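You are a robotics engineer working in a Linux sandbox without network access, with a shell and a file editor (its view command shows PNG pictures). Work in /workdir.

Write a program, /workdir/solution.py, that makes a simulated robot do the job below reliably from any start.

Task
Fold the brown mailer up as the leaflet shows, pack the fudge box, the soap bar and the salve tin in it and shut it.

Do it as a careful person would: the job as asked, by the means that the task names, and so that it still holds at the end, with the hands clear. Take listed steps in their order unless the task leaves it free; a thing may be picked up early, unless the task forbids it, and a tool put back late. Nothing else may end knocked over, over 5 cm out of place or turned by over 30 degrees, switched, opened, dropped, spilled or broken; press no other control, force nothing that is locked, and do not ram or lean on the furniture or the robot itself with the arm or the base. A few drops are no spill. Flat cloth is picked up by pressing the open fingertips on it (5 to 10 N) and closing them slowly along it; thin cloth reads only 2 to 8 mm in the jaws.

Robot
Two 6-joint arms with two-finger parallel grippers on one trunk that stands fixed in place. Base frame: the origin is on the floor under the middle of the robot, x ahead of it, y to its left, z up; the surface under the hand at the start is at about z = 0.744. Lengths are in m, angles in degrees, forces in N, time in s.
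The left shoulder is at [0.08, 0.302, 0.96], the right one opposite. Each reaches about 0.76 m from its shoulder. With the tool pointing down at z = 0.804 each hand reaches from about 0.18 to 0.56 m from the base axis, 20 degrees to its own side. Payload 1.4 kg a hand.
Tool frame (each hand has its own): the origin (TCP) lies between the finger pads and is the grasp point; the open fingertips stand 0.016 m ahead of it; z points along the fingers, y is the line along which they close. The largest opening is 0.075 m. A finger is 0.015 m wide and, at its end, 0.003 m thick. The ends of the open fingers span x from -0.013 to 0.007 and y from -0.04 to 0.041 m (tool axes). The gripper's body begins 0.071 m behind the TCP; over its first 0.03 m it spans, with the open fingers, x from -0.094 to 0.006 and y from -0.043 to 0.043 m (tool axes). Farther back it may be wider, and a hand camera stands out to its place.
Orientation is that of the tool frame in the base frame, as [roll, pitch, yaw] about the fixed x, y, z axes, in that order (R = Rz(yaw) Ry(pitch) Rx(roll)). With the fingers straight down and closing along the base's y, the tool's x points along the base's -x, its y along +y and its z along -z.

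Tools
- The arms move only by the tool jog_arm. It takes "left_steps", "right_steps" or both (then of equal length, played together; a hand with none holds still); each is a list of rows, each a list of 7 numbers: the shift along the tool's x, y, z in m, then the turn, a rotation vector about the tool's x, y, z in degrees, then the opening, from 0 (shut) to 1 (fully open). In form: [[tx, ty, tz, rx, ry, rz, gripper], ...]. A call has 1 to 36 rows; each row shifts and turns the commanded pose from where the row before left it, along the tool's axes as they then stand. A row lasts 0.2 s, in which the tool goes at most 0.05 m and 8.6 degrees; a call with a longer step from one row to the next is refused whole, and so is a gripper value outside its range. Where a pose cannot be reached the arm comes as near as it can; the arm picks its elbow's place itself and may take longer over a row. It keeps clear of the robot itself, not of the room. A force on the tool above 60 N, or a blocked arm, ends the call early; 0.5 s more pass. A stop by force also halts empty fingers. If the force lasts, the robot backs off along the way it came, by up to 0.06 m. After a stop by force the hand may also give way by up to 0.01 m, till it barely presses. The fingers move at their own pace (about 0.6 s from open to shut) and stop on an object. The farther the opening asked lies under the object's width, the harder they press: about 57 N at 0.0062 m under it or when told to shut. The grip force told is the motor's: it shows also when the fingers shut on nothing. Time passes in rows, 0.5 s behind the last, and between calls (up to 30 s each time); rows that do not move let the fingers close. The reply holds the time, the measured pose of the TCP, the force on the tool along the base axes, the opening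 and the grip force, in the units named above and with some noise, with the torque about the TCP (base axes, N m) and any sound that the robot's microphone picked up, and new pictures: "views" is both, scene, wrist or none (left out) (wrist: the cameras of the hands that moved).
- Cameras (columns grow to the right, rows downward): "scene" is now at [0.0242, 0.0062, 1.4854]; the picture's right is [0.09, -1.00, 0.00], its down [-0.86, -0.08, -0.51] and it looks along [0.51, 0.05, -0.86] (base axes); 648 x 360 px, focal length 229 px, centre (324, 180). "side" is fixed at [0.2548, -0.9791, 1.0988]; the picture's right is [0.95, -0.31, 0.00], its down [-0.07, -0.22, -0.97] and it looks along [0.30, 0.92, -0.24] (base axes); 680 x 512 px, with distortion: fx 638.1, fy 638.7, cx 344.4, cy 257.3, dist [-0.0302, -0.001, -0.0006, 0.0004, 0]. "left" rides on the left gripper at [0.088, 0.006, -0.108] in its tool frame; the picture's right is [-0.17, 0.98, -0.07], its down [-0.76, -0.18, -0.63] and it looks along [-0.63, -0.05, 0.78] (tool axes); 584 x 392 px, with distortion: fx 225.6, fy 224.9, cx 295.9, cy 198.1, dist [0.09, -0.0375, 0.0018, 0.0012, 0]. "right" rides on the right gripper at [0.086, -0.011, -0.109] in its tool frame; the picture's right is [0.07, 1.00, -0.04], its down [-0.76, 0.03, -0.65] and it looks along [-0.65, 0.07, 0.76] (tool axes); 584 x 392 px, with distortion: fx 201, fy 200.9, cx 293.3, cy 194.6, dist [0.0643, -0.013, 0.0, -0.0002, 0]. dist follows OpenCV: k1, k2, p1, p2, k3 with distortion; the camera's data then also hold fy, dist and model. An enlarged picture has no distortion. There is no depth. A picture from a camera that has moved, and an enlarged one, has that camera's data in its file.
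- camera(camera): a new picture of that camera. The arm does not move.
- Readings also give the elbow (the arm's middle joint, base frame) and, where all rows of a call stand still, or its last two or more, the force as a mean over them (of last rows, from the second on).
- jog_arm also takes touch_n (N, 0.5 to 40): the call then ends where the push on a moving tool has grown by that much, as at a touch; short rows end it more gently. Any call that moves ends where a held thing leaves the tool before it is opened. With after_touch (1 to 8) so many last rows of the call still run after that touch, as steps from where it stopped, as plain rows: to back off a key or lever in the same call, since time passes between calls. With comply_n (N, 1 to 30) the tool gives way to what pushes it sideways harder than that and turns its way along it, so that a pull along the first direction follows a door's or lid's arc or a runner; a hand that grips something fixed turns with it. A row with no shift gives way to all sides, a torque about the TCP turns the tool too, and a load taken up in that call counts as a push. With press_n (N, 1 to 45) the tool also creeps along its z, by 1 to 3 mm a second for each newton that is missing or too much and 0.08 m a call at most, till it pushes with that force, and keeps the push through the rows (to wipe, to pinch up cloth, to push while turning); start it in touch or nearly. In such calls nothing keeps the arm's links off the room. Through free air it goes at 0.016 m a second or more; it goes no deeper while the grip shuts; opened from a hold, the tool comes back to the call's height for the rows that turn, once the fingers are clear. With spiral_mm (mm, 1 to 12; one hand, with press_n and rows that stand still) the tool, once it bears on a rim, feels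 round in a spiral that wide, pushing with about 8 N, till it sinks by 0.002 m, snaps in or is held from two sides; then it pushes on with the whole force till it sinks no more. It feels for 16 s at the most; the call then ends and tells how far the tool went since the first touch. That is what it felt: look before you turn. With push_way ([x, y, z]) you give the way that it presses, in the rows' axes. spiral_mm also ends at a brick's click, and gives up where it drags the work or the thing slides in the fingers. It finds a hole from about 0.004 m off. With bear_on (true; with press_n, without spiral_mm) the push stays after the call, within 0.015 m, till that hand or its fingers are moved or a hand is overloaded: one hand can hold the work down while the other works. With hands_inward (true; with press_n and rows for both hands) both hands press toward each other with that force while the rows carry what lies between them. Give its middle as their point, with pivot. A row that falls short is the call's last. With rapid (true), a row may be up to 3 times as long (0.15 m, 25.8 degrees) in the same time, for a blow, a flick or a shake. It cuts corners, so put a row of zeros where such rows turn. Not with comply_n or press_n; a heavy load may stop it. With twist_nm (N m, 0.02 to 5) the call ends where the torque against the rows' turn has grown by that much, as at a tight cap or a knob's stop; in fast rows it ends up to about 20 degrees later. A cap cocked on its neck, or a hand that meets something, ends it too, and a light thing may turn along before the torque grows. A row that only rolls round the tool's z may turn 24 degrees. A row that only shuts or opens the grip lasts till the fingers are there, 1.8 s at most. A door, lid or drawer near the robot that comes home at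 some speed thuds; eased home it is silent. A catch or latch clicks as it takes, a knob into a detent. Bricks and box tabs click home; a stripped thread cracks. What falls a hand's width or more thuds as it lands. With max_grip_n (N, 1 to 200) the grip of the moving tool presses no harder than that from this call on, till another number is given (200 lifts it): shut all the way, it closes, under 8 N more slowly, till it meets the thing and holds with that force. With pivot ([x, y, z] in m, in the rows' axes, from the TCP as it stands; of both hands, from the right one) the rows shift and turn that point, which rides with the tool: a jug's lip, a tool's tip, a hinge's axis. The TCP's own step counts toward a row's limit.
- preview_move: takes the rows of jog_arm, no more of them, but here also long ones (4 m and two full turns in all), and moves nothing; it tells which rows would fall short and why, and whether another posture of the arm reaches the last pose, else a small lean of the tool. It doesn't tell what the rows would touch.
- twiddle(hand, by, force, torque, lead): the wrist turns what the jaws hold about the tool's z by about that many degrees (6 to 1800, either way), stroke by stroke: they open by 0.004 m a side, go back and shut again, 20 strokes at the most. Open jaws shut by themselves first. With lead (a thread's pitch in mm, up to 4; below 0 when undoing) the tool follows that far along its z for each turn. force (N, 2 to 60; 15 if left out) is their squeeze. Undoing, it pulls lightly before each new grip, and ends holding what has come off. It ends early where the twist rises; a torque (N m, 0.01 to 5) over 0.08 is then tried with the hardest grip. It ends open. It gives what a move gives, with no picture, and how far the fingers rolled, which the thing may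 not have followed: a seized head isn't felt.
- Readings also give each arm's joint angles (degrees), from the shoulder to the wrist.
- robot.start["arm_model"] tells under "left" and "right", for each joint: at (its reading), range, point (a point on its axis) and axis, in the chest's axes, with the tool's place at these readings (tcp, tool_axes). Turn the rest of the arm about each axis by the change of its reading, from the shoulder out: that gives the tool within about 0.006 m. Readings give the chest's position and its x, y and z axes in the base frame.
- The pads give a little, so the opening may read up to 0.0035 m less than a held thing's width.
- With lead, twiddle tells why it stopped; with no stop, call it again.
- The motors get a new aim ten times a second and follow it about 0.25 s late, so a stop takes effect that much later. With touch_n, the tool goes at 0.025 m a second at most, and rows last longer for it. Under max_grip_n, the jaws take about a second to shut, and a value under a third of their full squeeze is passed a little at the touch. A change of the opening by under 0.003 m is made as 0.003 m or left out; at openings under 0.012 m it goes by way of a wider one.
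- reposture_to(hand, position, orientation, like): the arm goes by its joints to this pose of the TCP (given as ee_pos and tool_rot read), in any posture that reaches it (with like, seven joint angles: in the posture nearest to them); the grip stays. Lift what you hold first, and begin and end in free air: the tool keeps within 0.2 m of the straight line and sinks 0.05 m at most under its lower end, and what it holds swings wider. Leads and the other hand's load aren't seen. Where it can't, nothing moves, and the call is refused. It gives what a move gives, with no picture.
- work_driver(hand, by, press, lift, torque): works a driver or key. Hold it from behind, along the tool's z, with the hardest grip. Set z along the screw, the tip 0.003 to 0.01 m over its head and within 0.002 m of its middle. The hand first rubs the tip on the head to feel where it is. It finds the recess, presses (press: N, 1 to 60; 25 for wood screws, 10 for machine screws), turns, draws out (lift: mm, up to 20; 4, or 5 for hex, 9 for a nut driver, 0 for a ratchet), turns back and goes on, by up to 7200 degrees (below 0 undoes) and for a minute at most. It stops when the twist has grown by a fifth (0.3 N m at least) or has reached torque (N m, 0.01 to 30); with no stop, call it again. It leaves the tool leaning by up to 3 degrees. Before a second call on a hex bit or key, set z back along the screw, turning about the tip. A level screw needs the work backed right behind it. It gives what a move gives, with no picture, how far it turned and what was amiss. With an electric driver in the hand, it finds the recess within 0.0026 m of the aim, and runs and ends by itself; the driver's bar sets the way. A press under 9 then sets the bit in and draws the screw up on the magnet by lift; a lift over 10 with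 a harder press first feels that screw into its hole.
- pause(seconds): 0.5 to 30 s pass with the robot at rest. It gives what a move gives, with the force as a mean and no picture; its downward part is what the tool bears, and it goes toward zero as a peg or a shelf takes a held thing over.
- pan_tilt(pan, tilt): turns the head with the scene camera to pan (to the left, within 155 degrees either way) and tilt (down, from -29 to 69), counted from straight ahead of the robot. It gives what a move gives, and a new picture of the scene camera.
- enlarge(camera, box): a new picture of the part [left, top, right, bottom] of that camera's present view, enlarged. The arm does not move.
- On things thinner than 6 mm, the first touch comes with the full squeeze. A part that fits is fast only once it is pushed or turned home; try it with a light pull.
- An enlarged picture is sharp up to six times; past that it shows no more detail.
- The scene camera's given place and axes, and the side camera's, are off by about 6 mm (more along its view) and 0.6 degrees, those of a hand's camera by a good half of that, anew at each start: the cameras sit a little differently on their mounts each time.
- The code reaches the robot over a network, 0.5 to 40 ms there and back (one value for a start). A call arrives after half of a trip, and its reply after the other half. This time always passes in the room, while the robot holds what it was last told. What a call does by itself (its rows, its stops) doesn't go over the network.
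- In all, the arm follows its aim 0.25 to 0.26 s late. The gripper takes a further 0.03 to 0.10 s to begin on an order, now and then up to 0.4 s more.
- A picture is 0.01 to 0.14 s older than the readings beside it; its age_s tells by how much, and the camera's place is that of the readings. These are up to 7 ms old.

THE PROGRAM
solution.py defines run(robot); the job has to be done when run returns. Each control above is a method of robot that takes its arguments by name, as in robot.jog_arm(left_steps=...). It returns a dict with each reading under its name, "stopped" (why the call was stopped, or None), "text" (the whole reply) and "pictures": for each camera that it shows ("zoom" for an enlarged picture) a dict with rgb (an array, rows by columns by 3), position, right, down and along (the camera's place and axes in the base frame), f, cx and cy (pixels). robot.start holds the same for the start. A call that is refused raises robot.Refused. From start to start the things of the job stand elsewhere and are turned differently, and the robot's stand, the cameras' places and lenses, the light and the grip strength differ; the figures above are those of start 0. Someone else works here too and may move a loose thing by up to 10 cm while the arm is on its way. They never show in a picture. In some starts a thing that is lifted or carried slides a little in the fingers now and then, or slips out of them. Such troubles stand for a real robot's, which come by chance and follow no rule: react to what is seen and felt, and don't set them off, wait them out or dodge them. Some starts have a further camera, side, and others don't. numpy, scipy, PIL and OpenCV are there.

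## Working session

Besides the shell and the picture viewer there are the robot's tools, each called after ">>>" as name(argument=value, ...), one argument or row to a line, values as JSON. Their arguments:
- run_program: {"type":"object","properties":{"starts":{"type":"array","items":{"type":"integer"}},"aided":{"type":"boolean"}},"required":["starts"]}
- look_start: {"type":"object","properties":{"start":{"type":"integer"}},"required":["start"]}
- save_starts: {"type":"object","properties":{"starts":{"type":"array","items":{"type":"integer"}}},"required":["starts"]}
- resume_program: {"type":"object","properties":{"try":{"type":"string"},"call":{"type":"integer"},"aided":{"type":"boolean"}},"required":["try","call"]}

Start 0 reads:
t: 0.0
left_ee_pos: [0.3573, 0.3443, 0.9553]
left_tool_rot: [179.7, -0.2, 179.6]
left_force: [-0.2, -0.1, 0.1]
left_moment: [0.0, 0.02, 0.04]
left_opening: 0.0751
left_grasp_force: 0.0
left_joint angles: [-7.2, 16.1, 0.0, 91.8, 72.3, 90.3, -7.7]
left_elbow: [0.153, 0.312, 1.214]
right_ee_pos: [0.2711, -0.002, 0.9548]
right_tool_rot: [-179.5, -0.5, -179.8]
right_force: [0.7, -0.6, 0.8]
right_moment: [-0.01, 0.01, 0.0]
right_opening: 0.0751
right_grasp_force: 0.0
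right_joint angles: [49.4, 27.8, 0.0, 75.7, 77.2, 89.9, 49.2]
right_elbow: [0.1529, -0.191, 1.1928]
chest position: [0.0001, -0.0001, 0.96]
chest axes: [[1.0, -0.0004, 0.0], [0.0004, 1.0, 0.0], [0.0, 0.0, 1.0]]
head pan, tilt: [5.1, 59.2]
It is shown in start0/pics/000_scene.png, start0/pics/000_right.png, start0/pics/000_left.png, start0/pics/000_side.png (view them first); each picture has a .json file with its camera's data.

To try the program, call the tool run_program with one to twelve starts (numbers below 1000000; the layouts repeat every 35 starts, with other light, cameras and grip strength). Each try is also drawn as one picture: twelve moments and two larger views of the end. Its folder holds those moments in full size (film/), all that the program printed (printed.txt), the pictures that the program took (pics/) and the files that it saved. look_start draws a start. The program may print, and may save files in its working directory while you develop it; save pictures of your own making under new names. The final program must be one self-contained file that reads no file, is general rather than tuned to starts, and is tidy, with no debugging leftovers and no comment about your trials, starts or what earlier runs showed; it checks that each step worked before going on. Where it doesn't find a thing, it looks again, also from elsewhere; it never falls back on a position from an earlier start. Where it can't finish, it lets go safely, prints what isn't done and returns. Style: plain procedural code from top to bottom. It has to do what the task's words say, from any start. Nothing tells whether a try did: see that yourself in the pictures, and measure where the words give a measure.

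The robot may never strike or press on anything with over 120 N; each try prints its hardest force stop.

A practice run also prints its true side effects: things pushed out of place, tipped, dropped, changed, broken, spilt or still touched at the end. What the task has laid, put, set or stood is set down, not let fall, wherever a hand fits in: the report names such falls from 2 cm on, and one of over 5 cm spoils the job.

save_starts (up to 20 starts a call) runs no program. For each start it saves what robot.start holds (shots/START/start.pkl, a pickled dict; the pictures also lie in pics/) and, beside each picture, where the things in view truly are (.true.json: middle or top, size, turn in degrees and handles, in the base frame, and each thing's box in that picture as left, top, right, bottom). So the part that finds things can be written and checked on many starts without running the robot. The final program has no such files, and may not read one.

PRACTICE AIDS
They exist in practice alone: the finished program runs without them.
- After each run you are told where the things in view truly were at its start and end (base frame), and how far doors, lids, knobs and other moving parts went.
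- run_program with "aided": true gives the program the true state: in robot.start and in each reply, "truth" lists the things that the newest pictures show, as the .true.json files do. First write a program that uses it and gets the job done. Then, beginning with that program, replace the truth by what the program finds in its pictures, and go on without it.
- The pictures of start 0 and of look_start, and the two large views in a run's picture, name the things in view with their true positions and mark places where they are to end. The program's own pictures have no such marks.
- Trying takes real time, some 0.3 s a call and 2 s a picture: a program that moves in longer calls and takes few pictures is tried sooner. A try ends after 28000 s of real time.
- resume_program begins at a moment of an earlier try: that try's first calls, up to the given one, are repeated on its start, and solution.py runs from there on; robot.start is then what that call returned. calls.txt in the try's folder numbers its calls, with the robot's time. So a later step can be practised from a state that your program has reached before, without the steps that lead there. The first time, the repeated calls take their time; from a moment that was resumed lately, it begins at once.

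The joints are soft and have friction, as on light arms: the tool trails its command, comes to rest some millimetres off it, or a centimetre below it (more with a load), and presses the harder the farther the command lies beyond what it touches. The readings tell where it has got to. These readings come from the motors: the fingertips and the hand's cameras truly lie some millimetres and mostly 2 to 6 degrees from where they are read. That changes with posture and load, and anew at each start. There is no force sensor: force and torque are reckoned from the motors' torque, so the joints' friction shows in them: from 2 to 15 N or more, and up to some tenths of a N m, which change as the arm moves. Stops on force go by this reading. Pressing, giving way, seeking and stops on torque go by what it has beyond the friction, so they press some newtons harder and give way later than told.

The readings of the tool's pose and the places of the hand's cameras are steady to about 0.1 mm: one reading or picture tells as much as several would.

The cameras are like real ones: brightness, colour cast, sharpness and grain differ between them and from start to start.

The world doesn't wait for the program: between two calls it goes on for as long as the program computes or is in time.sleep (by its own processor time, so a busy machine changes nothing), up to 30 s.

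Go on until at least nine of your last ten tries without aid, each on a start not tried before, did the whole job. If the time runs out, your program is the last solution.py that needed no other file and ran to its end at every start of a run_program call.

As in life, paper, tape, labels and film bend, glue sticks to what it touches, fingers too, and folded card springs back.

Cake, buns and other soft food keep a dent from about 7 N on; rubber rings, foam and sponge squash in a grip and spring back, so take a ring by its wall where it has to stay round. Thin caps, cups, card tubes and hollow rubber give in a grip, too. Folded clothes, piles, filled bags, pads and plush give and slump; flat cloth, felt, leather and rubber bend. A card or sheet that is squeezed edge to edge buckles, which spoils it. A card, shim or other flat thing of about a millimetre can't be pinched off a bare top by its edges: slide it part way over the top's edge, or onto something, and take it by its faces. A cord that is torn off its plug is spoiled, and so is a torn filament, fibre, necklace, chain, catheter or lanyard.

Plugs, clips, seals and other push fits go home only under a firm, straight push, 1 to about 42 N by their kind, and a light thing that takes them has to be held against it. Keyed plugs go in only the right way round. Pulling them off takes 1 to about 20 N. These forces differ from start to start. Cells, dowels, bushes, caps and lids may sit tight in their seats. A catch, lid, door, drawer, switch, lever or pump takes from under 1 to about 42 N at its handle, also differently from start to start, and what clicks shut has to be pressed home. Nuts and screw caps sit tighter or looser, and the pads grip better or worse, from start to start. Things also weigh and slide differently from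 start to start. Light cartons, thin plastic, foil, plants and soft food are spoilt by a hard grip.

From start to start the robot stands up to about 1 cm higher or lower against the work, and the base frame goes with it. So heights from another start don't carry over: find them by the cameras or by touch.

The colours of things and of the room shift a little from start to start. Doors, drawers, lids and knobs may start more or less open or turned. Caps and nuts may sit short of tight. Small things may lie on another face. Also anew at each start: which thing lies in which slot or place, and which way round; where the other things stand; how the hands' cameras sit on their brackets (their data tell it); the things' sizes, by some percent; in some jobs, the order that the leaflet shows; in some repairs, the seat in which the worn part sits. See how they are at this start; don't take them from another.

```bash
cd /workdir && ls -laR . | head -50 && cat start0/pics/*.json && nproc && free -g && python3 -V
```

```text
.:
total 16
drwxr-xr-x  4 agent agent 4096 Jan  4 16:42 .
drwxr-xr-x 22 root  root  4096 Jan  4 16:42 ..
drwxr-xr-x  2 agent agent 4096 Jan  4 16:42 pics
drwxr-xr-x  3 agent agent 4096 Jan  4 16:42 start0

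./pics:
total 8
drwxr-xr-x 2 agent agent 4096 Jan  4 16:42 .
drwxr-xr-x 4 agent agent 4096 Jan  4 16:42 ..

./start0:
total 12
drwxr-xr-x 3 agent agent 4096 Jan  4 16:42 .
drwxr-xr-x 4 agent agent 4096 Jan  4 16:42 ..
drwxr-xr-x 2 agent agent 4096 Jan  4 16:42 pics

./start0/pics:
total 1528
drwxr-xr-x 2 agent agent   4096 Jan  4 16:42 .
drwxr-xr-x 3 agent agent   4096 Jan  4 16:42 ..
-rw-r--r-- 1 agent agent    275 Jan  1  1970 000_left.json
-rw-r--r-- 1 agent agent 335731 Jan  1  1970 000_left.png
-rw-r--r-- 1 agent agent    272 Jan  1  1970 000_right.json
-rw-r--r-- 1 agent agent 314084 Jan  1  1970 000_right.png
-rw-r--r-- 1 agent agent    197 Jan  1  1970 000_scene.json
-rw-r--r-- 1 agent agent 363462 Jan  1  1970 000_scene.png
-rw-r--r-- 1 agent agent    278 Jan  1  1970 000_side.json
-rw-r--r-- 1 agent agent 522185 Jan  1  1970 000_side.png
{"position": [0.2707, 0.3501, 1.0628], "right": [0.1763, 0.9812, 0.0786], "down": [0.7595, -0.1864, 0.6234], "along": [0.6263, -0.0502, -0.7779], "f": 225.6, "cx": 295.9, "cy": 198.1, "fy": 224.9, "dist": [0.09, -0.0375, 0.0018, 0.0012, 0], "model": "radial", "age_s": 0.033}{"position": [0.1866, -0.0127, 1.0653], "right": [-0.072, 0.997, 0.0295], "down": [0.7638, 0.0361, 0.6445], "along": [0.6414, 0.0689, -0.7641], "f": 201.0, "cx": 293.3, "cy": 194.6, "fy": 200.9, "dist": [0.0643, -0.013, 0.0, -0.0002, 0], "model": "radial", "age_s": 0.027}{"position": [0.0242, 0.0062, 1.4854], "right": [0.0886, -0.9961, 0.0], "down": [-0.8557, -0.0761, -0.5119], "along": [0.5099, 0.0453, -0.859], "f": 229.2, "cx": 324.0, "cy": 180.0, "age_s": 0.023}{"position": [0.2548, -0.9791, 1.0988], "right": [0.9514, -0.3079, 0.0], "down": [-0.0725, -0.2242, -0.9718], "along": [0.2992, 0.9246, -0.2356], "f": 638.1, "cx": 344.4, "cy": 257.3, "fy": 638.7,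 "dist": [-0.0302, -0.001, -0.0006, 0.0004, 0], "model": "radial", "age_s": 0.094}2
               total        used        free      shared  buff/cache   available
Mem:               3           0           3           0           0           3
Swap:              0           0           0
Python 3.13.15
```

View /workdir/start0/pics/000_scene.png

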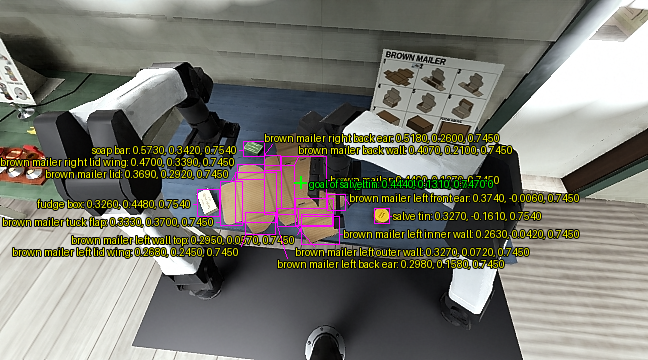

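View /workdir/start0/pics/000_right.png

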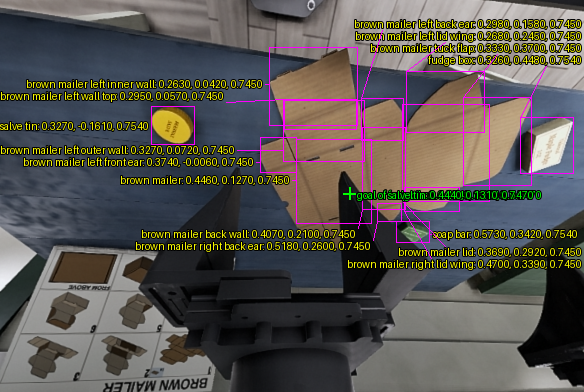

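View /workdir/start0/pics/000_left.png

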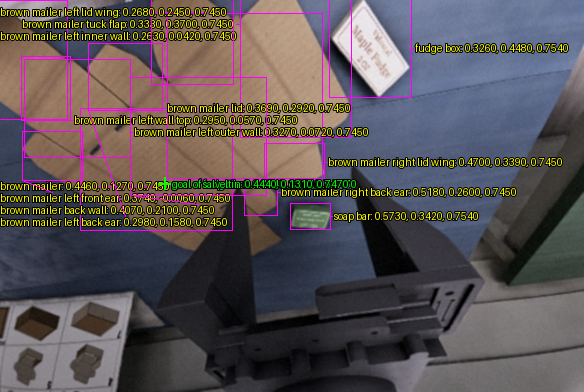

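View /workdir/start0/pics/000_side.png

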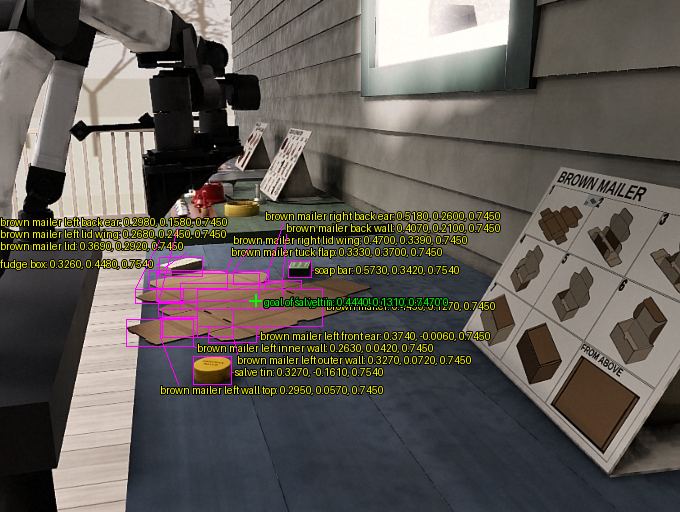

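>>> save_starts(
  starts=[0,1,2,3,4,5,6,7,8,9,10,11,12,13,14,15,16,17,18,19],
)

```text
shots/0: start.pkl, pics/000_scene.true.json, pics/000_right.true.json, pics/000_left.true.json, pics/000_side.true.json
shots/1: start.pkl, pics/000_scene.true.json, pics/000_right.true.json, pics/000_left.true.json, pics/000_side.true.json
shots/2: start.pkl, pics/000_scene.true.json, pics/000_right.true.json, pics/000_left.true.json, pics/000_side.true.json
shots/3: start.pkl, pics/000_scene.true.json, pics/000_right.true.json, pics/000_left.true.json, pics/000_side.true.json
shots/4: start.pkl, pics/000_scene.true.json, pics/000_right.true.json, pics/000_left.true.json, pics/000_side.true.json
shots/5: start.pkl, pics/000_scene.true.json, pics/000_right.true.json, pics/000_left.true.json, pics/000_side.true.json
shots/6: start.pkl, pics/000_scene.true.json, pics/000_right.true.json, pics/000_left.true.json, pics/000_side.true.json
shots/7: start.pkl, pics/000_scene.true.json, pics/000_right.true.json, pics/000_left.true.json, pics/000_side.true.json
shots/8: start.pkl, pics/000_scene.true.json, pics/000_right.true.json, pics/000_left.true.json, pics/000_side.true.json
shots/9: start.pkl, pics/000_scene.true.json, pics/000_right.true.json, pics/000_left.true.json, pics/000_side.true.json
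shots/10: start.pkl, pics/000_scene.true.json, pics/000_right.true.json, pics/000_left.true.json, pics/000_side.true.json
shots/11: start.pkl, pics/000_scene.true.json, pics/000_right.true.json, pics/000_left.true.json, pics/000_side.true.json
shots/12: start.pkl, pics/000_scene.true.json, pics/000_right.true.json, pics/000_left.true.json, pics/000_side.true.json
shots/13: start.pkl, pics/000_scene.true.json, pics/000_right.true.json, pics/000_left.true.json, pics/000_side.true.json
shots/14: start.pkl, pics/000_scene.true.json, pics/000_right.true.json, pics/000_left.true.json, pics/000_side.true.json
shots/15: start.pkl, pics/000_scene.true.json, pics/000_right.true.json, pics/000_left.true.json, pics/000_side.true.json
shots/16: start.pkl, pics/000_scene.true.json, pics/000_right.true.json, pics/000_left.true.json, pics/000_side.true.json
shots/17: start.pkl, pics/000_scene.true.json, pics/000_right.true.json, pics/000_left.true.json, pics/000_side.true.json
shots/18: start.pkl, pics/000_scene.true.json, pics/000_right.true.json, pics/000_left.true.json, pics/000_side.true.json
shots/19: start.pkl, pics/000_scene.true.json, pics/000_right.true.json, pics/000_left.true.json, pics/000_side.true.json
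```

>>> look_start(
  start=1,
)

```text
t: 0.0
left_ee_pos: [0.3611, 0.3316, 0.9583]
left_tool_rot: [180.0, 0.0, 179.6]
left_force: [1.0, 0.1, 0.2]
left_moment: [-0.01, -0.01, 0.0]
left_opening: 0.075
left_grasp_force: 0.0
left_joint angles: [-5.2, 16.4, 0.0, 90.6, 72.9, 90.0, -5.6]
left_elbow: [0.1541, 0.3091, 1.2129]
right_ee_pos: [0.2706, -0.0377, 0.9577]
right_tool_rot: [-179.9, 0.0, -179.8]
right_force: [0.3, -0.8, 0.4]
right_moment: [-0.04, 0.02, -0.01]
right_opening: 0.075
right_grasp_force: 0.0
right_joint angles: [45.9, 20.8, 0.0, 85.0, 74.3, 90.0, 45.7]
right_elbow: [0.1389, -0.2182, 1.2071]
chest position: [-0.0002, -0.0, 0.9599]
chest axes: [[1.0, 0.0004, 0.0], [-0.0004, 1.0, 0.0], [0.0, 0.0, 1.0]]
head pan, tilt: [0.9, 59.9]
pictures: runs/002_start1/pics/000_scene.png, runs/002_start1/pics/000_right.png, runs/002_start1/pics/000_left.png, runs/002_start1/pics/000_side.png
```

>>> save_starts(
  starts=[20,21,22,23,24,25,26,27,28,29,30,31,32,33,34],
)

```text
shots/20: start.pkl, pics/000_scene.true.json, pics/000_right.true.json, pics/000_left.true.json, pics/000_side.true.json
shots/21: start.pkl, pics/000_scene.true.json, pics/000_right.true.json, pics/000_left.true.json, pics/000_side.true.json
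shots/22: start.pkl, pics/000_scene.true.json, pics/000_right.true.json, pics/000_left.true.json, pics/000_side.true.json
shots/23: start.pkl, pics/000_scene.true.json, pics/000_right.true.json, pics/000_left.true.json, pics/000_side.true.json
shots/24: start.pkl, pics/000_scene.true.json, pics/000_right.true.json, pics/000_left.true.json, pics/000_side.true.json
shots/25: start.pkl, pics/000_scene.true.json, pics/000_right.true.json, pics/000_left.true.json, pics/000_side.true.json
shots/26: start.pkl, pics/000_scene.true.json, pics/000_right.true.json, pics/000_left.true.json, pics/000_side.true.json
shots/27: start.pkl, pics/000_scene.true.json, pics/000_right.true.json, pics/000_left.true.json, pics/000_side.true.json
shots/28: start.pkl, pics/000_scene.true.json, pics/000_right.true.json, pics/000_left.true.json, pics/000_side.true.json
shots/29: start.pkl, pics/000_scene.true.json, pics/000_right.true.json, pics/000_left.true.json, pics/000_side.true.json
shots/30: start.pkl, pics/000_scene.true.json, pics/000_right.true.json, pics/000_left.true.json, pics/000_side.true.json
shots/31: start.pkl, pics/000_scene.true.json, pics/000_right.true.json, pics/000_left.true.json, pics/000_side.true.json
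shots/32: start.pkl, pics/000_scene.true.json, pics/000_right.true.json, pics/000_left.true.json, pics/000_side.true.json
shots/33: start.pkl, pics/000_scene.true.json, pics/000_right.true.json, pics/000_left.true.json, pics/000_side.true.json
shots/34: start.pkl, pics/000_scene.true.json, pics/000_right.true.json, pics/000_left.true.json, pics/000_side.true.json
```

```bash
cd /workdir && ls shots/0 shots/0/pics && cat shots/0/pics/000_scene.true.json && python3 -c "
import pickle
d=pickle.load(open('shots/0/start.pkl','rb'))
for k,v in d.items():
    if k!='pictures': print(k,':',v)
for k,v in d['pictures'].items():
    print(k,{a:(b if a!='rgb' else b.shape) for a,b in v.items()})
"; pip list 2>/dev/null
```

```text
shots/0:
pics
start.pkl

shots/0/pics:
000_left.json
000_left.png
000_left.true.json
000_right.json
000_right.png
000_right.true.json
000_scene.json
000_scene.png
000_scene.true.json
000_side.json
000_side.png
000_side.true.json
{"time_s": 0.0, "things": [{"name": "brown mailer", "centre": [0.446, 0.127, 0.745], "size": [0.196, 0.118, 0.003], "yaw": 25.0, "tilt": 0, "foot_top_z": [0.744, 0.747], "box": [281, 156, 326, 208]}, {"name": "fudge box", "centre": [0.326, 0.448, 0.754], "size": [0.09, 0.042, 0.019], "yaw": 38.0, "tilt": 0, "foot_top_z": [0.744, 0.763], "box": [197, 189, 219, 216]}, {"name": "brown mailer inside", "top": [0.444, 0.131, 0.747], "size": [0.152, 0.091], "yaw": 25.0}, {"name": "soap bar", "centre": [0.573, 0.342, 0.754], "size": [0.07, 0.045, 0.02], "yaw": -110.0, "tilt": 0, "foot_top_z": [0.744, 0.764], "box": [243, 141, 264, 156]}, {"name": "salve tin", "centre": [0.327, -0.161, 0.754], "size": [0.051, 0.051, 0.02], "yaw": -31.0, "tilt": 0, "foot_top_z": [0.744, 0.764], "box": [374, 208, 389, 223]}, {"name": "brown mailer left inner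 wall", "centre": [0.263, 0.042, 0.745], "handles": [[0.241, 0.032, 0.745]], "moves": "turns", "axis": [-0.42, 0.91, 0.0], "pivot": [0.292, 0.055, 0.745], "now": -0.0, "shut_open": [90.0, 0.0], "box": [301, 216, 339, 244]}, {"name": "brown mailer tuck flap", "centre": [0.333, 0.37, 0.745], "handles": [[0.324, 0.389, 0.745]], "moves": "turns", "axis": [0.91, 0.42, 0.0], "pivot": [0.345, 0.344, 0.745], "now": -0.0, "shut_open": [90.0, 0.0], "box": [220, 181, 242, 225]}, {"name": "brown mailer left wall top", "centre": [0.295, 0.057, 0.745], "moves": "turns", "axis": [-0.42, 0.91, 0.0], "pivot": [0.298, 0.058, 0.745], "now": -0.0, "shut_open": [90.0, 0.0], "box": [301, 214, 332, 226]}, {"name": "brown mailer lid", "centre": [0.369, 0.292, 0.745], "moves": "turns", "axis": [0.91, 0.42, 0.0], "pivot": [0.394, 0.24, 0.745], "now": -0.0, "shut_open": [90.0, 0.0], "box": [235, 172, 276, 222]}, {"name": "brown mailer left outer wall", "centre": [0.327, 0.072, 0.745], "moves": "turns", "axis": [-0.42, 0.91, 0.0], "pivot": [0.357, 0.086, 0.745], "now": -0.0, "shut_open": [90.0, 0.0], "box": [295, 198, 333, 225]}, {"name": "brown mailer left front ear", "centre": [0.374, -0.006, 0.745], "handles": [[0.353, -0.011, 0.745]], "moves": "turns", "axis": [-0.42, 0.91, 0.0], "pivot": [0.399, 0.003, 0.745], "now": -0.0, "shut_open": [90.0, 0.0], "box": [327, 194, 345, 210]}, {"name": "brown mailer right lid wing", "centre": [0.47, 0.339, 0.745], "handles": [[0.487, 0.36, 0.745]], "moves": "turns", "axis": [0.42, -0.91, 0.0], "pivot": [0.449, 0.327, 0.745], "now": 0.0, "shut_open": [90.0, 0.0], "box": [237, 164, 264, 179]}, {"name": "brown mailer left lid wing", "centre": [0.268, 0.245, 0.745], "handles": [[0.242, 0.246, 0.745]], "moves": "turns", "axis": [-0.42, 0.91, 0.0], "pivot": [0.291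, 0.254, 0.745], "now": 0.0, "shut_open": [90.0, 0.0], "box": [245, 212, 275, 234]}, {"name": "brown mailer back wall", "centre": [0.407, 0.21, 0.745], "moves": "turns", "axis": [0.91, 0.42, 0.0], "pivot": [0.421, 0.181, 0.745], "now": -0.0, "shut_open": [90.0, 0.0], "box": [264, 165, 294, 214]}, {"name": "brown mailer left back ear", "centre": [0.298, 0.158, 0.745], "handles": [[0.281, 0.146, 0.745]], "moves": "turns", "axis": [-0.42, 0.91, 0.0], "pivot": [0.321, 0.171, 0.745], "now": 0.0, "shut_open": [90.0, 0.0], "box": [277, 208, 298, 226]}, {"name": "brown mailer right back ear", "centre": [0.518, 0.26, 0.745], "handles": [[0.538, 0.265, 0.745]], "moves": "turns", "axis": [0.42, -0.91, 0.0], "pivot": [0.493, 0.251, 0.745], "now": 0.0, "shut_open": [90.0, 0.0], "box": [264, 155, 280, 170]}]}stopped : None
text : t: 0.0
left_ee_pos: [0.3573, 0.3443, 0.9553]
left_tool_rot: [179.7, -0.2, 179.6]
left_force: [-0.2, -0.1, 0.1]
left_moment: [0.0, 0.02, 0.04]
left_opening: 0.0751
left_grasp_force: 0.0
left_joint angles: [-7.2, 16.1, 0.0, 91.8, 72.3, 90.3, -7.7]
left_elbow: [0.153, 0.312, 1.214]
right_ee_pos: [0.2711, -0.002, 0.9548]
right_tool_rot: [-179.5, -0.5, -179.8]
right_force: [0.7, -0.6, 0.8]
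right_moment: [-0.01, 0.01, 0.0]
right_opening: 0.0751
right_grasp_force: 0.0
right_joint angles: [49.4, 27.8, 0.0, 75.7, 77.2, 89.9, 49.2]
right_elbow: [0.1529, -0.191, 1.1928]
chest position: [0.0001, -0.0001, 0.96]
chest axes: [[1.0, -0.0004, 0.0], [0.0004, 1.0, 0.0], [0.0, 0.0, 1.0]]
head pan, tilt: [5.1, 59.2]
t : 0.0
left_ee_pos : [0.3573, 0.3443, 0.9553]
left_tool_rot : [179.7, -0.2, 179.6]
left_force : [-0.2, -0.1, 0.1]
left_moment : [0.0, 0.02, 0.04]
left_opening : 0.0751
left_grasp_force : 0.0
left_joint angles : [-7.2, 16.1, 0.0, 91.8, 72.3, 90.3, -7.7]
left_elbow : [0.153, 0.312, 1.214]
right_ee_pos : [0.2711, -0.002, 0.9548]
right_tool_rot : [-179.5, -0.5, -179.8]
right_force : [0.7, -0.6, 0.8]
right_moment : [-0.01, 0.01, 0.0]
right_opening : 0.0751
right_grasp_force : 0.0
right_joint angles : [49.4, 27.8, 0.0, 75.7, 77.2, 89.9, 49.2]
right_elbow : [0.1529, -0.191, 1.1928]
chest position : [0.0001, -0.0001, 0.96]
chest axes : [[1.0, -0.0004, 0.0], [0.0004, 1.0, 0.0], [0.0, 0.0, 1.0]]
head pan, tilt : [5.1, 59.2]
arm_model : {'left': {'at': [-7.24, 16.12, 0.0, 91.77, 72.33, 90.29, -7.67], 'range': [[-148.0, 173.0], [-88.0, 118.0], [0.0, 0.0], [2.0, 175.0], [-88.0, 88.0], [2.0, 178.0], [-118.0, 118.0]], 'point': [[0.06, 0.3, -0.0409], [0.0798, 0.3025, 0.0], [0.0798, 0.3025, 0.0], [0.1525, 0.3117, 0.2536], [0.4021, 0.3435, 0.2355], [0.441, 0.3484, 0.1613], [0.4017, 0.3436, 0.1262]], 'axis': [[0.0, 0.0, -1.0], [-0.1261, 0.992, 0.0], [0.0, 0.0, 0.0], [-0.1261, 0.992, 0.0], [-0.1261, 0.992, 0.0], [0.992, 0.1261, -0.0037], [0.0043, -0.0045, 1.0]], 'slides': [False, False, False, False, False, False, False], 'tcp': [0.3571, 0.3445, -0.0046], 'tool_axes': [[-1.0, 0.0074, 0.0043], [0.0074, 1.0, 0.0045], [-0.0043, 0.0045, -1.0]]}, 'right': {'at': [49.42, 27.84, 0.0, 75.68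, 77.2, 89.91, 49.22], 'range': [[-148.0, 173.0], [-88.0, 118.0], [0.0, 0.0], [2.0, 175.0], [-88.0, 88.0], [2.0, 178.0], [-118.0, 118.0]], 'point': [[0.06, -0.3, -0.0409], [0.073, -0.2848, 0.0], [0.073, -0.2848, 0.0], [0.1532, -0.1912, 0.2334], [0.3173, 0.0004, 0.2345], [0.3424, 0.0297, 0.16], [0.3163, -0.0006, 0.1252]], 'axis': [[0.0, 0.0, 1.0], [-0.7595, 0.6505, 0.0], [0.0, 0.0, 0.0], [-0.7595, 0.6505, 0.0], [-0.7595, 0.6505, 0.0], [-0.6504, -0.7595, 0.0127], [-0.0094, -0.0086, -0.9999]], 'slides': [False, False, False, False, False, False, False], 'tcp': [0.2711, -0.0019, -0.0054], 'tool_axes': [[-1.0, -0.0035, 0.0095], [-0.0036, 1.0, -0.0086], [-0.0094, -0.0086, -0.9999]]}}
scene {'position': array([0.0242, 0.0062, 1.4854]), 'right': array([ 0.0886, -0.9961,  0.    ]), 'down': array([-0.8557, -0.0761, -0.5119]), 'along': array([ 0.5099,  0.0453, -0.859 ]), 'f': 229.2, 'cx': 324.0, 'cy': 180.0, 'age_s': 0.023, 'rgb': (360, 648, 3)}
right {'position': array([ 0.1866, -0.0127,  1.0653]), 'right': array([-0.072 ,  0.997 ,  0.0295]), 'down': array([0.7638, 0.0361, 0.6445]), 'along': array([ 0.6414,  0.0689, -0.7641]), 'f': 201.0, 'cx': 293.3, 'cy': 194.6, 'fy': 200.9, 'dist': array([ 0.0643, -0.013 ,  0.    , -0.0002,  0.    ]), 'model': 'radial', 'age_s': 0.027, 'rgb': (392, 584, 3)}
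left {'position': array([0.2707, 0.3501, 1.0628]), 'right': array([0.1763, 0.9812, 0.0786]), 'down': array([ 0.7595, -0.1864,  0.6234]), 'along': array([ 0.6263, -0.0502, -0.7779]), 'f': 225.6, 'cx': 295.9, 'cy': 198.1, 'fy': 224.9, 'dist': array([ 0.09  , -0.0375,  0.0018,  0.0012,  0.    ]), 'model': 'radial', 'age_s': 0.033, 'rgb': (392, 584, 3)}
side {'position': array([ 0.2548, -0.9791,  1.0988]), 'right': array([ 0.9514, -0.3079,  0.    ]), 'down': array([-0.0725, -0.2242, -0.9718]), 'along': array([ 0.2992,  0.9246, -0.2356]), 'f': 638.1, 'cx': 344.4, 'cy': 257.3, 'fy': 638.7, 'dist': array([-0.0302, -0.001 , -0.0006,  0.0004,  0.    ]), 'model': 'radial', 'age_s': 0.094, 'rgb': (512, 680, 3)}
```

```bash
cd /workdir && mkdir -p dev && cat > dev/tr.py <<'E'
import json,glob,pickle
def truth(s):
    T={}
    for f in sorted(glob.glob(f'/workdir/shots/{s}/pics/*.true.json')):
        for t in json.load(open(f))['things']:
            T[t['name']]=t
    return T
E
python3 -c "
import sys; sys.path.insert(0,'dev')
from tr import *
T=truth(0)
for k,v in T.items(): print({a:b for a,b in v.items() if a!='box'})
names=set()
for s in range(35):
    T=truth(s); names|=set(T)
    d=pickle.load(open(f'shots/{s}/start.pkl','rb'))
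    print(s,list(d['pictures']), d['head pan, tilt'])
    for n in ['brown mailer','brown mailer inside','fudge box','soap bar','salve tin']:
        t=T.get(n)
        if t: print('   ',n,t.get('centre',t.get('top')),t['size'],t['yaw'])
print(names)
"
python3 -c "import cv2,scipy,numpy,PIL;print(cv2.__version__,scipy.__version__,numpy.__version__,PIL.__version__)"; python3 -c "import matplotlib"; python3 -c "import mujoco"; which gcc g++ cc
```

```text
{'name': 'brown mailer', 'centre': [0.446, 0.127, 0.745], 'size': [0.196, 0.118, 0.003], 'yaw': 25.0, 'tilt': 0, 'foot_top_z': [0.744, 0.747]}
{'name': 'fudge box', 'centre': [0.326, 0.448, 0.754], 'size': [0.09, 0.042, 0.019], 'yaw': 38.0, 'tilt': 0, 'foot_top_z': [0.744, 0.763]}
{'name': 'brown mailer inside', 'top': [0.444, 0.131, 0.747], 'size': [0.152, 0.091], 'yaw': 25.0}
{'name': 'soap bar', 'centre': [0.573, 0.342, 0.754], 'size': [0.07, 0.045, 0.02], 'yaw': -110.0, 'tilt': 0, 'foot_top_z': [0.744, 0.764]}
{'name': 'salve tin', 'centre': [0.327, -0.161, 0.754], 'size': [0.051, 0.051, 0.02], 'yaw': -31.0, 'tilt': 0, 'foot_top_z': [0.744, 0.764]}
{'name': 'brown mailer left inner wall', 'centre': [0.263, 0.042, 0.745], 'handles': [[0.241, 0.032, 0.745]], 'moves': 'turns', 'axis': [-0.42, 0.91, 0.0], 'pivot': [0.292, 0.055, 0.745], 'now': -0.0, 'shut_open': [90.0, 0.0]}
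{'name': 'brown mailer tuck flap', 'centre': [0.333, 0.37, 0.745], 'handles': [[0.324, 0.389, 0.745]], 'moves': 'turns', 'axis': [0.91, 0.42, 0.0], 'pivot': [0.345, 0.344, 0.745], 'now': -0.0, 'shut_open': [90.0, 0.0]}
{'name': 'brown mailer left wall top', 'centre': [0.295, 0.057, 0.745], 'moves': 'turns', 'axis': [-0.42, 0.91, 0.0], 'pivot': [0.298, 0.058, 0.745], 'now': -0.0, 'shut_open': [90.0, 0.0]}
{'name': 'brown mailer lid', 'centre': [0.369, 0.292, 0.745], 'moves': 'turns', 'axis': [0.91, 0.42, 0.0], 'pivot': [0.394, 0.24, 0.745], 'now': -0.0, 'shut_open': [90.0, 0.0]}
{'name': 'brown mailer left outer wall', 'centre': [0.327, 0.072, 0.745], 'moves': 'turns', 'axis': [-0.42, 0.91, 0.0], 'pivot': [0.357, 0.086, 0.745], 'now': -0.0, 'shut_open': [90.0, 0.0]}
{'name': 'brown mailer left front ear', 'centre': [0.374, -0.006, 0.745], 'handles': [[0.353, -0.011, 0.745]], 'moves': 'turns', 'axis': [-0.42, 0.91, 0.0], 'pivot': [0.399, 0.003, 0.745], 'now': -0.0, 'shut_open': [90.0, 0.0]}
{'name': 'brown mailer right lid wing', 'centre': [0.47, 0.339, 0.745], 'handles': [[0.487, 0.36, 0.745]], 'moves': 'turns', 'axis': [0.42, -0.91, 0.0], 'pivot': [0.449, 0.327, 0.745], 'now': 0.0, 'shut_open': [90.0, 0.0]}
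{'name': 'brown mailer left lid wing', 'centre': [0.268, 0.245, 0.745], 'handles': [[0.242, 0.246, 0.745]], 'moves': 'turns', 'axis': [-0.42, 0.91, 0.0], 'pivot': [0.291, 0.254, 0.745], 'now': 0.0, 'shut_open': [90.0, 0.0]}
{'name': 'brown mailer back wall', 'centre': [0.407, 0.21, 0.745], 'moves': 'turns', 'axis': [0.91, 0.42, 0.0], 'pivot': [0.421, 0.181, 0.745], 'now': -0.0, 'shut_open': [90.0, 0.0]}
{'name': 'brown mailer left back ear', 'centre': [0.298, 0.158, 0.745], 'handles': [[0.281, 0.146, 0.745]], 'moves': 'turns', 'axis': [-0.42, 0.91, 0.0], 'pivot': [0.321, 0.171, 0.745], 'now': 0.0, 'shut_open': [90.0, 0.0]}
{'name': 'brown mailer right back ear', 'centre': [0.518, 0.26, 0.745], 'handles': [[0.538, 0.265, 0.745]], 'moves': 'turns', 'axis': [0.42, -0.91, 0.0], 'pivot': [0.493, 0.251, 0.745], 'now': 0.0, 'shut_open': [90.0, 0.0]}
0 ['scene', 'right', 'left', 'side'] [5.1, 59.2]
    brown mailer [0.446, 0.127, 0.745] [0.196, 0.118, 0.003] 25.0
    brown mailer inside [0.444, 0.131, 0.747] [0.152, 0.091] 25.0
    fudge box [0.326, 0.448, 0.754] [0.09, 0.042, 0.019] 38.0
    soap bar [0.573, 0.342, 0.754] [0.07, 0.045, 0.02] -110.0
    salve tin [0.327, -0.161, 0.754] [0.051, 0.051, 0.02] -31.0
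1 ['scene', 'right', 'left', 'side'] [0.9, 59.9]
    brown mailer [0.45, 0.049, 0.748] [0.196, 0.118, 0.003] -72.0
    brown mailer inside [0.454, 0.05, 0.749] [0.152, 0.091] -72.0
    fudge box [0.422, 0.408, 0.757] [0.089, 0.042, 0.022] -104.0
    soap bar [0.419, -0.222, 0.756] [0.073, 0.047, 0.019] -16.0
    salve tin [0.624, 0.47, 0.757] [0.049, 0.049, 0.02] -161.0
2 ['scene', 'right', 'left', 'side'] [27.7, 57.2]
    brown mailer [0.411, 0.211, 0.751] [0.196, 0.118, 0.003] -48.0
    brown mailer inside [0.414, 0.214, 0.753] [0.152, 0.091] -48.0
    fudge box [0.379, 0.506, 0.759] [0.096, 0.045, 0.019] -49.0
    soap bar [0.653, 0.499, 0.759] [0.065, 0.042, 0.019] 147.0
    salve tin [0.404, -0.213, 0.758] [0.054, 0.054, 0.018] -163.0
3 ['scene', 'right', 'left', 'side'] [3.5, 63.0]
    brown mailer [0.461, 0.042, 0.746] [0.196, 0.118, 0.003] -37.0
    brown mailer inside [0.463, 0.045, 0.748] [0.152, 0.091] -37.0
    fudge box [0.306, 0.292, 0.754] [0.097, 0.045, 0.019] -124.0
    soap bar [0.461, -0.218, 0.754] [0.071, 0.046, 0.019] 106.0
    salve tin [0.421, 0.283, 0.755] [0.051, 0.051, 0.019] 140.0
4 ['scene', 'right', 'left', 'side'] [2.8, 63.2]
    brown mailer [0.371, 0.101, 0.733] [0.196, 0.118, 0.003] -93.0
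    brown mailer inside [0.375, 0.101, 0.735] [0.152, 0.091] -93.0
    fudge box [0.513, 0.285, 0.741] [0.092, 0.043, 0.019] -41.0
    soap bar [0.264, 0.426, 0.742] [0.066, 0.042, 0.02] 139.0
    salve tin [0.269, -0.361, 0.741] [0.054, 0.054, 0.018] 163.0
5 ['scene', 'right', 'left', 'side'] [-8.5, 63.0]
    brown mailer [0.406, -0.059, 0.741] [0.196, 0.118, 0.003] 144.0
    brown mailer inside [0.404, -0.062, 0.743] [0.152, 0.091] 144.0
    fudge box [0.447, 0.377, 0.75] [0.084, 0.039, 0.02] 34.0
    soap bar [0.28, 0.287, 0.75] [0.073, 0.047, 0.02] 15.0
    salve tin [0.315, -0.46, 0.749] [0.053, 0.053, 0.019] 4.0
6 ['scene', 'right', 'left', 'side'] [-12.4, 56.5]
    brown mailer [0.397, 0.009, 0.734] [0.196, 0.118, 0.003] -66.0
    brown mailer inside [0.4, 0.011, 0.736] [0.152, 0.091] -66.0
    fudge box [0.573, 0.34, 0.743] [0.086, 0.04, 0.02] 180.0
    soap bar [0.447, 0.308, 0.743] [0.07, 0.045, 0.02] 122.0
    salve tin [0.372, -0.271, 0.742] [0.052, 0.052, 0.018] -60.0
7 ['scene', 'right', 'left', 'side'] [-11.4, 61.3]
    brown mailer [0.43, -0.096, 0.749] [0.196, 0.118, 0.003] 6.0
    brown mailer inside [0.429, -0.092, 0.751] [0.152, 0.091] 6.0
    fudge box [0.646, 0.25, 0.758] [0.089, 0.042, 0.021] -128.0
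    soap bar [0.499, 0.264, 0.758] [0.072, 0.046, 0.022] -7.0
    salve tin [0.378, -0.332, 0.757] [0.05, 0.05, 0.018] 83.0
8 ['scene', 'right', 'left', 'side'] [14.8, 52.1]
    brown mailer [0.368, 0.042, 0.74] [0.196, 0.118, 0.003] 1.0
    brown mailer inside [0.368, 0.046, 0.742] [0.152, 0.091] 1.0
    fudge box [0.269, 0.498, 0.75] [0.096, 0.045, 0.022] 164.0
    soap bar [0.511, 0.309, 0.749] [0.074, 0.048, 0.019] 45.0
    salve tin [0.492, -0.259, 0.748] [0.051, 0.051, 0.018] 139.0
9 ['scene', 'right', 'left', 'side'] [7.9, 58.6]
    brown mailer [0.514, 0.026, 0.75] [0.196, 0.118, 0.003] 158.0
    brown mailer inside [0.512, 0.022, 0.752] [0.152, 0.091] 158.0
    fudge box [0.43, 0.39, 0.759] [0.088, 0.041, 0.02] 112.0
    soap bar [0.44, 0.298, 0.759] [0.065, 0.042, 0.02] -143.0
    salve tin [0.505, -0.401, 0.759] [0.055, 0.055, 0.02] -76.0
10 ['scene', 'right', 'left', 'side'] [7.1, 61.5]
    brown mailer [0.33, -0.006, 0.735] [0.196, 0.118, 0.003] -120.0
    brown mailer inside [0.334, -0.008, 0.737] [0.152, 0.091] -120.0
    fudge box [0.667, 0.114, 0.743] [0.094, 0.044, 0.019] 141.0
    soap bar [0.417, 0.366, 0.743] [0.069, 0.044, 0.019] 162.0
    salve tin [0.387, -0.34, 0.744] [0.05, 0.05, 0.02] -169.0
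11 ['scene', 'right', 'left', 'side'] [-2.9, 61.2]
    brown mailer [0.444, 0.094, 0.735] [0.196, 0.118, 0.003] -86.0
    brown mailer inside [0.448, 0.095, 0.737] [0.152, 0.091] -86.0
    fudge box [0.401, 0.395, 0.744] [0.089, 0.042, 0.02] 48.0
    soap bar [0.574, 0.326, 0.743] [0.071, 0.046, 0.018] 165.0
    salve tin [0.498, -0.377, 0.744] [0.051, 0.051, 0.02] -126.0
12 ['scene', 'right', 'left', 'side'] [-1.3, 58.6]
    brown mailer [0.455, -0.061, 0.736] [0.196, 0.118, 0.003] -107.0
    brown mailer inside [0.459, -0.062, 0.738] [0.152, 0.091] -107.0
    fudge box [0.453, 0.235, 0.745] [0.085, 0.039, 0.02] -136.0
    soap bar [0.633, 0.269, 0.745] [0.072, 0.046, 0.021] -46.0
    salve tin [0.394, -0.505, 0.744] [0.051, 0.051, 0.018] 43.0
13 ['scene', 'right', 'left', 'side'] [8.9, 61.5]
    brown mailer [0.442, -0.123, 0.749] [0.196, 0.118, 0.003] 12.0
    brown mailer inside [0.441, -0.119, 0.75] [0.152, 0.091] 12.0
    fudge box [0.301, 0.318, 0.758] [0.085, 0.039, 0.021] 84.0
    soap bar [0.468, 0.259, 0.757] [0.072, 0.046, 0.02] -89.0
    salve tin [0.555, -0.322, 0.756] [0.052, 0.052, 0.018] -10.0
14 ['scene', 'right', 'left', 'side'] [14.1, 63.7]
    brown mailer [0.372, 0.011, 0.747] [0.196, 0.118, 0.003] -43.0
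    brown mailer inside [0.374, 0.013, 0.748] [0.152, 0.091] -43.0
    fudge box [0.382, 0.267, 0.756] [0.084, 0.039, 0.021] -124.0
    soap bar [0.337, 0.542, 0.755] [0.073, 0.047, 0.02] 157.0
    salve tin [0.351, -0.257, 0.755] [0.051, 0.051, 0.02] -55.0
15 ['scene', 'right', 'left', 'side'] [3.8, 61.6]
    brown mailer [0.473, 0.179, 0.749] [0.196, 0.118, 0.003] 166.0
    brown mailer inside [0.472, 0.175, 0.751] [0.152, 0.091] 166.0
    fudge box [0.376, 0.466, 0.758] [0.088, 0.041, 0.02] -155.0
    soap bar [0.297, 0.413, 0.758] [0.069, 0.044, 0.019] 136.0
    salve tin [0.431, -0.269, 0.757] [0.051, 0.051, 0.018] -144.0
16 ['scene', 'right', 'left', 'side'] [16.7, 64.1]
    brown mailer [0.422, 0.034, 0.741] [0.196, 0.118, 0.003] -159.0
    brown mailer inside [0.424, 0.03, 0.742] [0.152, 0.091] -159.0
    fudge box [0.433, 0.453, 0.749] [0.087, 0.04, 0.019] -133.0
    soap bar [0.362, 0.304, 0.749] [0.067, 0.043, 0.019] 94.0
    salve tin [0.347, -0.277, 0.749] [0.048, 0.048, 0.019] 31.0
17 ['scene', 'right', 'left', 'side'] [-3.6, 64.2]
    brown mailer [0.471, 0.052, 0.734] [0.196, 0.118, 0.003] 28.0
    brown mailer inside [0.469, 0.055, 0.736] [0.152, 0.091] 28.0
    fudge box [0.383, -0.356, 0.743] [0.087, 0.041, 0.021] 105.0
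    soap bar [0.279, 0.362, 0.743] [0.065, 0.042, 0.02] 143.0
    salve tin [0.482, 0.369, 0.742] [0.05, 0.05, 0.018] 43.0
18 ['scene', 'right', 'left', 'side'] [11.2, 60.4]
    brown mailer [0.463, 0.053, 0.749] [0.196, 0.118, 0.003] -71.0
    brown mailer inside [0.467, 0.054, 0.751] [0.152, 0.091] -71.0
    fudge box [0.469, 0.457, 0.758] [0.09, 0.042, 0.02] 138.0
    soap bar [0.375, 0.368, 0.758] [0.067, 0.043, 0.021] -24.0
    salve tin [0.316, -0.119, 0.758] [0.051, 0.051, 0.019] -11.0
19 ['scene', 'right', 'left', 'side'] [-4.1, 65.5]
    brown mailer [0.289, 0.083, 0.751] [0.196, 0.118, 0.003] -101.0
    brown mailer inside [0.293, 0.083, 0.753] [0.152, 0.091] -101.0
    fudge box [0.486, 0.25, 0.76] [0.084, 0.039, 0.021] 44.0
    soap bar [0.413, 0.383, 0.76] [0.068, 0.044, 0.02] 19.0
    salve tin [0.346, -0.368, 0.758] [0.05, 0.05, 0.018] -161.0
20 ['scene', 'right', 'left', 'side'] [0.2, 56.6]
    brown mailer [0.483, 0.014, 0.74] [0.196, 0.118, 0.003] -59.0
    brown mailer inside [0.486, 0.016, 0.742] [0.152, 0.091] -59.0
    fudge box [0.517, 0.261, 0.749] [0.085, 0.039, 0.021] 97.0
    soap bar [0.696, 0.271, 0.749] [0.07, 0.045, 0.02] 2.0
    salve tin [0.539, -0.289, 0.748] [0.049, 0.049, 0.02] 110.0
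21 ['scene', 'right', 'left', 'side'] [30.1, 65.5]
    brown mailer [0.35, 0.004, 0.747] [0.196, 0.118, 0.003] -20.0
    brown mailer inside [0.352, 0.008, 0.748] [0.152, 0.091] -20.0
    fudge box [0.211, 0.454, 0.755] [0.084, 0.039, 0.02] 101.0
    soap bar [0.352, 0.498, 0.756] [0.067, 0.043, 0.021] 28.0
    salve tin [0.279, -0.23, 0.755] [0.049, 0.049, 0.019] -153.0
22 ['scene', 'right', 'left', 'side'] [0.3, 63.5]
    brown mailer [0.429, -0.048, 0.733] [0.196, 0.118, 0.003] 60.0
    brown mailer inside [0.426, -0.046, 0.734] [0.152, 0.091] 60.0
    fudge box [0.386, 0.473, 0.742] [0.093, 0.044, 0.021] 120.0
    soap bar [0.32, 0.276, 0.741] [0.074, 0.048, 0.019] -49.0
    salve tin [0.387, -0.388, 0.741] [0.054, 0.054, 0.02] 167.0
23 ['scene', 'right', 'left', 'side'] [2.4, 68.8]
    brown mailer [0.354, -0.068, 0.742] [0.196, 0.118, 0.003] -50.0
    brown mailer inside [0.357, -0.065, 0.743] [0.152, 0.091] -50.0
    fudge box [0.342, 0.246, 0.751] [0.085, 0.04, 0.021] 0.0
    soap bar [0.492, 0.288, 0.75] [0.076, 0.049, 0.019] -92.0
    salve tin [0.345, -0.321, 0.749] [0.049, 0.049, 0.018] -9.0
24 ['scene', 'right', 'left', 'side'] [9.5, 67.7]
    brown mailer [0.372, 0.004, 0.732] [0.196, 0.118, 0.003] -42.0
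    brown mailer inside [0.375, 0.007, 0.734] [0.152, 0.091] -42.0
    fudge box [0.382, 0.309, 0.741] [0.084, 0.039, 0.02] 169.0
    soap bar [0.286, 0.228, 0.741] [0.065, 0.042, 0.021] 62.0
    salve tin [0.251, -0.271, 0.74] [0.049, 0.049, 0.018] -87.0
25 ['scene', 'right', 'left', 'side'] [-7.4, 63.1]
    brown mailer [0.413, -0.044, 0.743] [0.196, 0.118, 0.003] -162.0
    brown mailer inside [0.414, -0.048, 0.745] [0.152, 0.091] -162.0
    fudge box [0.322, 0.108, 0.752] [0.089, 0.041, 0.019] 45.0
    soap bar [0.474, 0.319, 0.751] [0.071, 0.046, 0.019] 177.0
    salve tin [0.299, -0.495, 0.751] [0.053, 0.053, 0.018] 51.0
26 ['scene', 'right', 'left', 'side'] [16.8, 53.9]
    brown mailer [0.376, 0.077, 0.737] [0.196, 0.118, 0.003] -64.0
    brown mailer inside [0.38, 0.079, 0.738] [0.152, 0.091] -64.0
    fudge box [0.344, 0.386, 0.746] [0.084, 0.039, 0.021] -169.0
    soap bar [0.383, 0.308, 0.746] [0.067, 0.043, 0.02] 23.0
    salve tin [0.487, -0.283, 0.746] [0.056, 0.056, 0.02] 120.0
27 ['scene', 'right', 'left', 'side'] [0.3, 65.3]
    brown mailer [0.279, -0.008, 0.745] [0.196, 0.118, 0.003] -85.0
    brown mailer inside [0.283, -0.008, 0.746] [0.152, 0.091] -85.0
    fudge box [0.505, 0.252, 0.754] [0.09, 0.042, 0.021] -103.0
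    soap bar [0.335, 0.347, 0.754] [0.069, 0.044, 0.021] 103.0
    salve tin [0.235, -0.309, 0.753] [0.048, 0.048, 0.02] 169.0
28 ['scene', 'right', 'left', 'side'] [-16.3, 59.7]
    brown mailer [0.455, -0.214, 0.734] [0.196, 0.118, 0.003] 149.0
    brown mailer inside [0.453, -0.218, 0.736] [0.152, 0.091] 149.0
    fudge box [0.44, 0.283, 0.743] [0.085, 0.039, 0.021] 81.0
    soap bar [0.551, 0.169, 0.742] [0.066, 0.042, 0.019] 69.0
    salve tin [0.472, -0.636, 0.742] [0.056, 0.056, 0.019] -151.0
29 ['scene', 'right', 'left', 'side'] [7.5, 59.8]
    brown mailer [0.453, 0.154, 0.751] [0.196, 0.118, 0.003] -141.0
    brown mailer inside [0.456, 0.151, 0.753] [0.152, 0.091] -141.0
    fudge box [0.386, 0.383, 0.759] [0.089, 0.041, 0.019] 86.0
    soap bar [0.293, 0.428, 0.76] [0.071, 0.045, 0.02] -20.0
    salve tin [0.508, -0.343, 0.759] [0.051, 0.051, 0.019] 163.0
30 ['scene', 'right', 'left', 'side'] [-5.1, 68.8]
    brown mailer [0.454, 0.115, 0.734] [0.196, 0.118, 0.003] -85.0
    brown mailer inside [0.458, 0.115, 0.736] [0.152, 0.091] -85.0
    fudge box [0.457, -0.29, 0.742] [0.085, 0.04, 0.019] -153.0
    soap bar [0.386, 0.464, 0.743] [0.067, 0.043, 0.02] 105.0
    salve tin [0.593, 0.329, 0.743] [0.056, 0.056, 0.02] -179.0
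31 ['scene', 'right', 'left', 'side'] [2.0, 56.6]
    brown mailer [0.453, 0.089, 0.735] [0.196, 0.118, 0.003] -79.0
    brown mailer inside [0.457, 0.089, 0.736] [0.152, 0.091] -79.0
    fudge box [0.478, 0.408, 0.743] [0.085, 0.04, 0.019] -63.0
    soap bar [0.345, -0.313, 0.743] [0.071, 0.046, 0.019] -117.0
    salve tin [0.723, 0.325, 0.743] [0.055, 0.055, 0.019] 106.0
32 ['scene', 'right', 'left', 'side'] [-3.3, 63.6]
    brown mailer [0.464, 0.019, 0.741] [0.196, 0.118, 0.003] 155.0
    brown mailer inside [0.462, 0.015, 0.742] [0.152, 0.091] 155.0
    fudge box [0.298, -0.293, 0.75] [0.097, 0.045, 0.022] -94.0
    soap bar [0.305, 0.357, 0.748] [0.073, 0.047, 0.019] -25.0
    salve tin [0.531, 0.307, 0.748] [0.052, 0.052, 0.019] 143.0
33 ['scene', 'right', 'left', 'side'] [-2.0, 61.3]
    brown mailer [0.463, 0.003, 0.74] [0.196, 0.118, 0.003] -169.0
    brown mailer inside [0.464, -0.001, 0.742] [0.152, 0.091] -169.0
    fudge box [0.435, 0.192, 0.748] [0.085, 0.04, 0.019] 54.0
    soap bar [0.558, 0.273, 0.749] [0.075, 0.048, 0.021] 29.0
    salve tin [0.319, -0.246, 0.749] [0.052, 0.052, 0.02] -82.0
34 ['scene', 'right', 'left', 'side'] [-16.3, 64.2]
    brown mailer [0.324, -0.068, 0.745] [0.196, 0.118, 0.003] -114.0
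    brown mailer inside [0.327, -0.069, 0.747] [0.152, 0.091] -114.0
    fudge box [0.53, 0.135, 0.754] [0.092, 0.043, 0.02] 119.0
    soap bar [0.232, 0.282, 0.754] [0.066, 0.043, 0.02] 13.0
    salve tin [0.334, -0.379, 0.754] [0.051, 0.051, 0.02] 82.0
{'brown mailer left wall top', 'brown mailer left back ear', 'brown mailer right outer wall', 'brown mailer left outer wall', 'brown mailer', 'brown mailer right back ear', 'brown mailer front wall', 'brown mailer right front ear', 'brown mailer left front ear', 'fudge box', 'brown mailer left lid wing', 'brown mailer inside', 'soap bar', 'brown mailer right wall top', 'brown mailer lid', 'brown mailer right inner wall', 'brown mailer back wall', 'salve tin', 'brown mailer right lid wing', 'brown mailer left inner wall', 'brown mailer tuck flap'}
4.12.0 1.16.1 2.3.5 12.3.0Traceback (most recent call last):
  File "<string>", line 1, in <module>
    import matplotlib
ModuleNotFoundError: No module named 'matplotlib'
which: no gcc in (/usr/local/sbin:/usr/local/bin:/usr/sbin:/usr/bin:/sbin:/bin)
which: no g++ in (/usr/local/sbin:/usr/local/bin:/usr/sbin:/usr/bin:/sbin:/bin)
which: no cc in (/usr/local/sbin:/usr/local/bin:/usr/sbin:/usr/bin:/sbin:/bin)
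```

```bash
cd /workdir && python3 -c "
from PIL import Image
ims=[Image.open(f'shots/{s}/pics/000_scene.png') for s in range(12)]
W=Image.new('RGB',(648*3,360*4))
for i,m in enumerate(ims): W.paste(m,((i%3)*648,(i//3)*360))
W.save('pics/m1.png')
"
```

```text
(no output)
```

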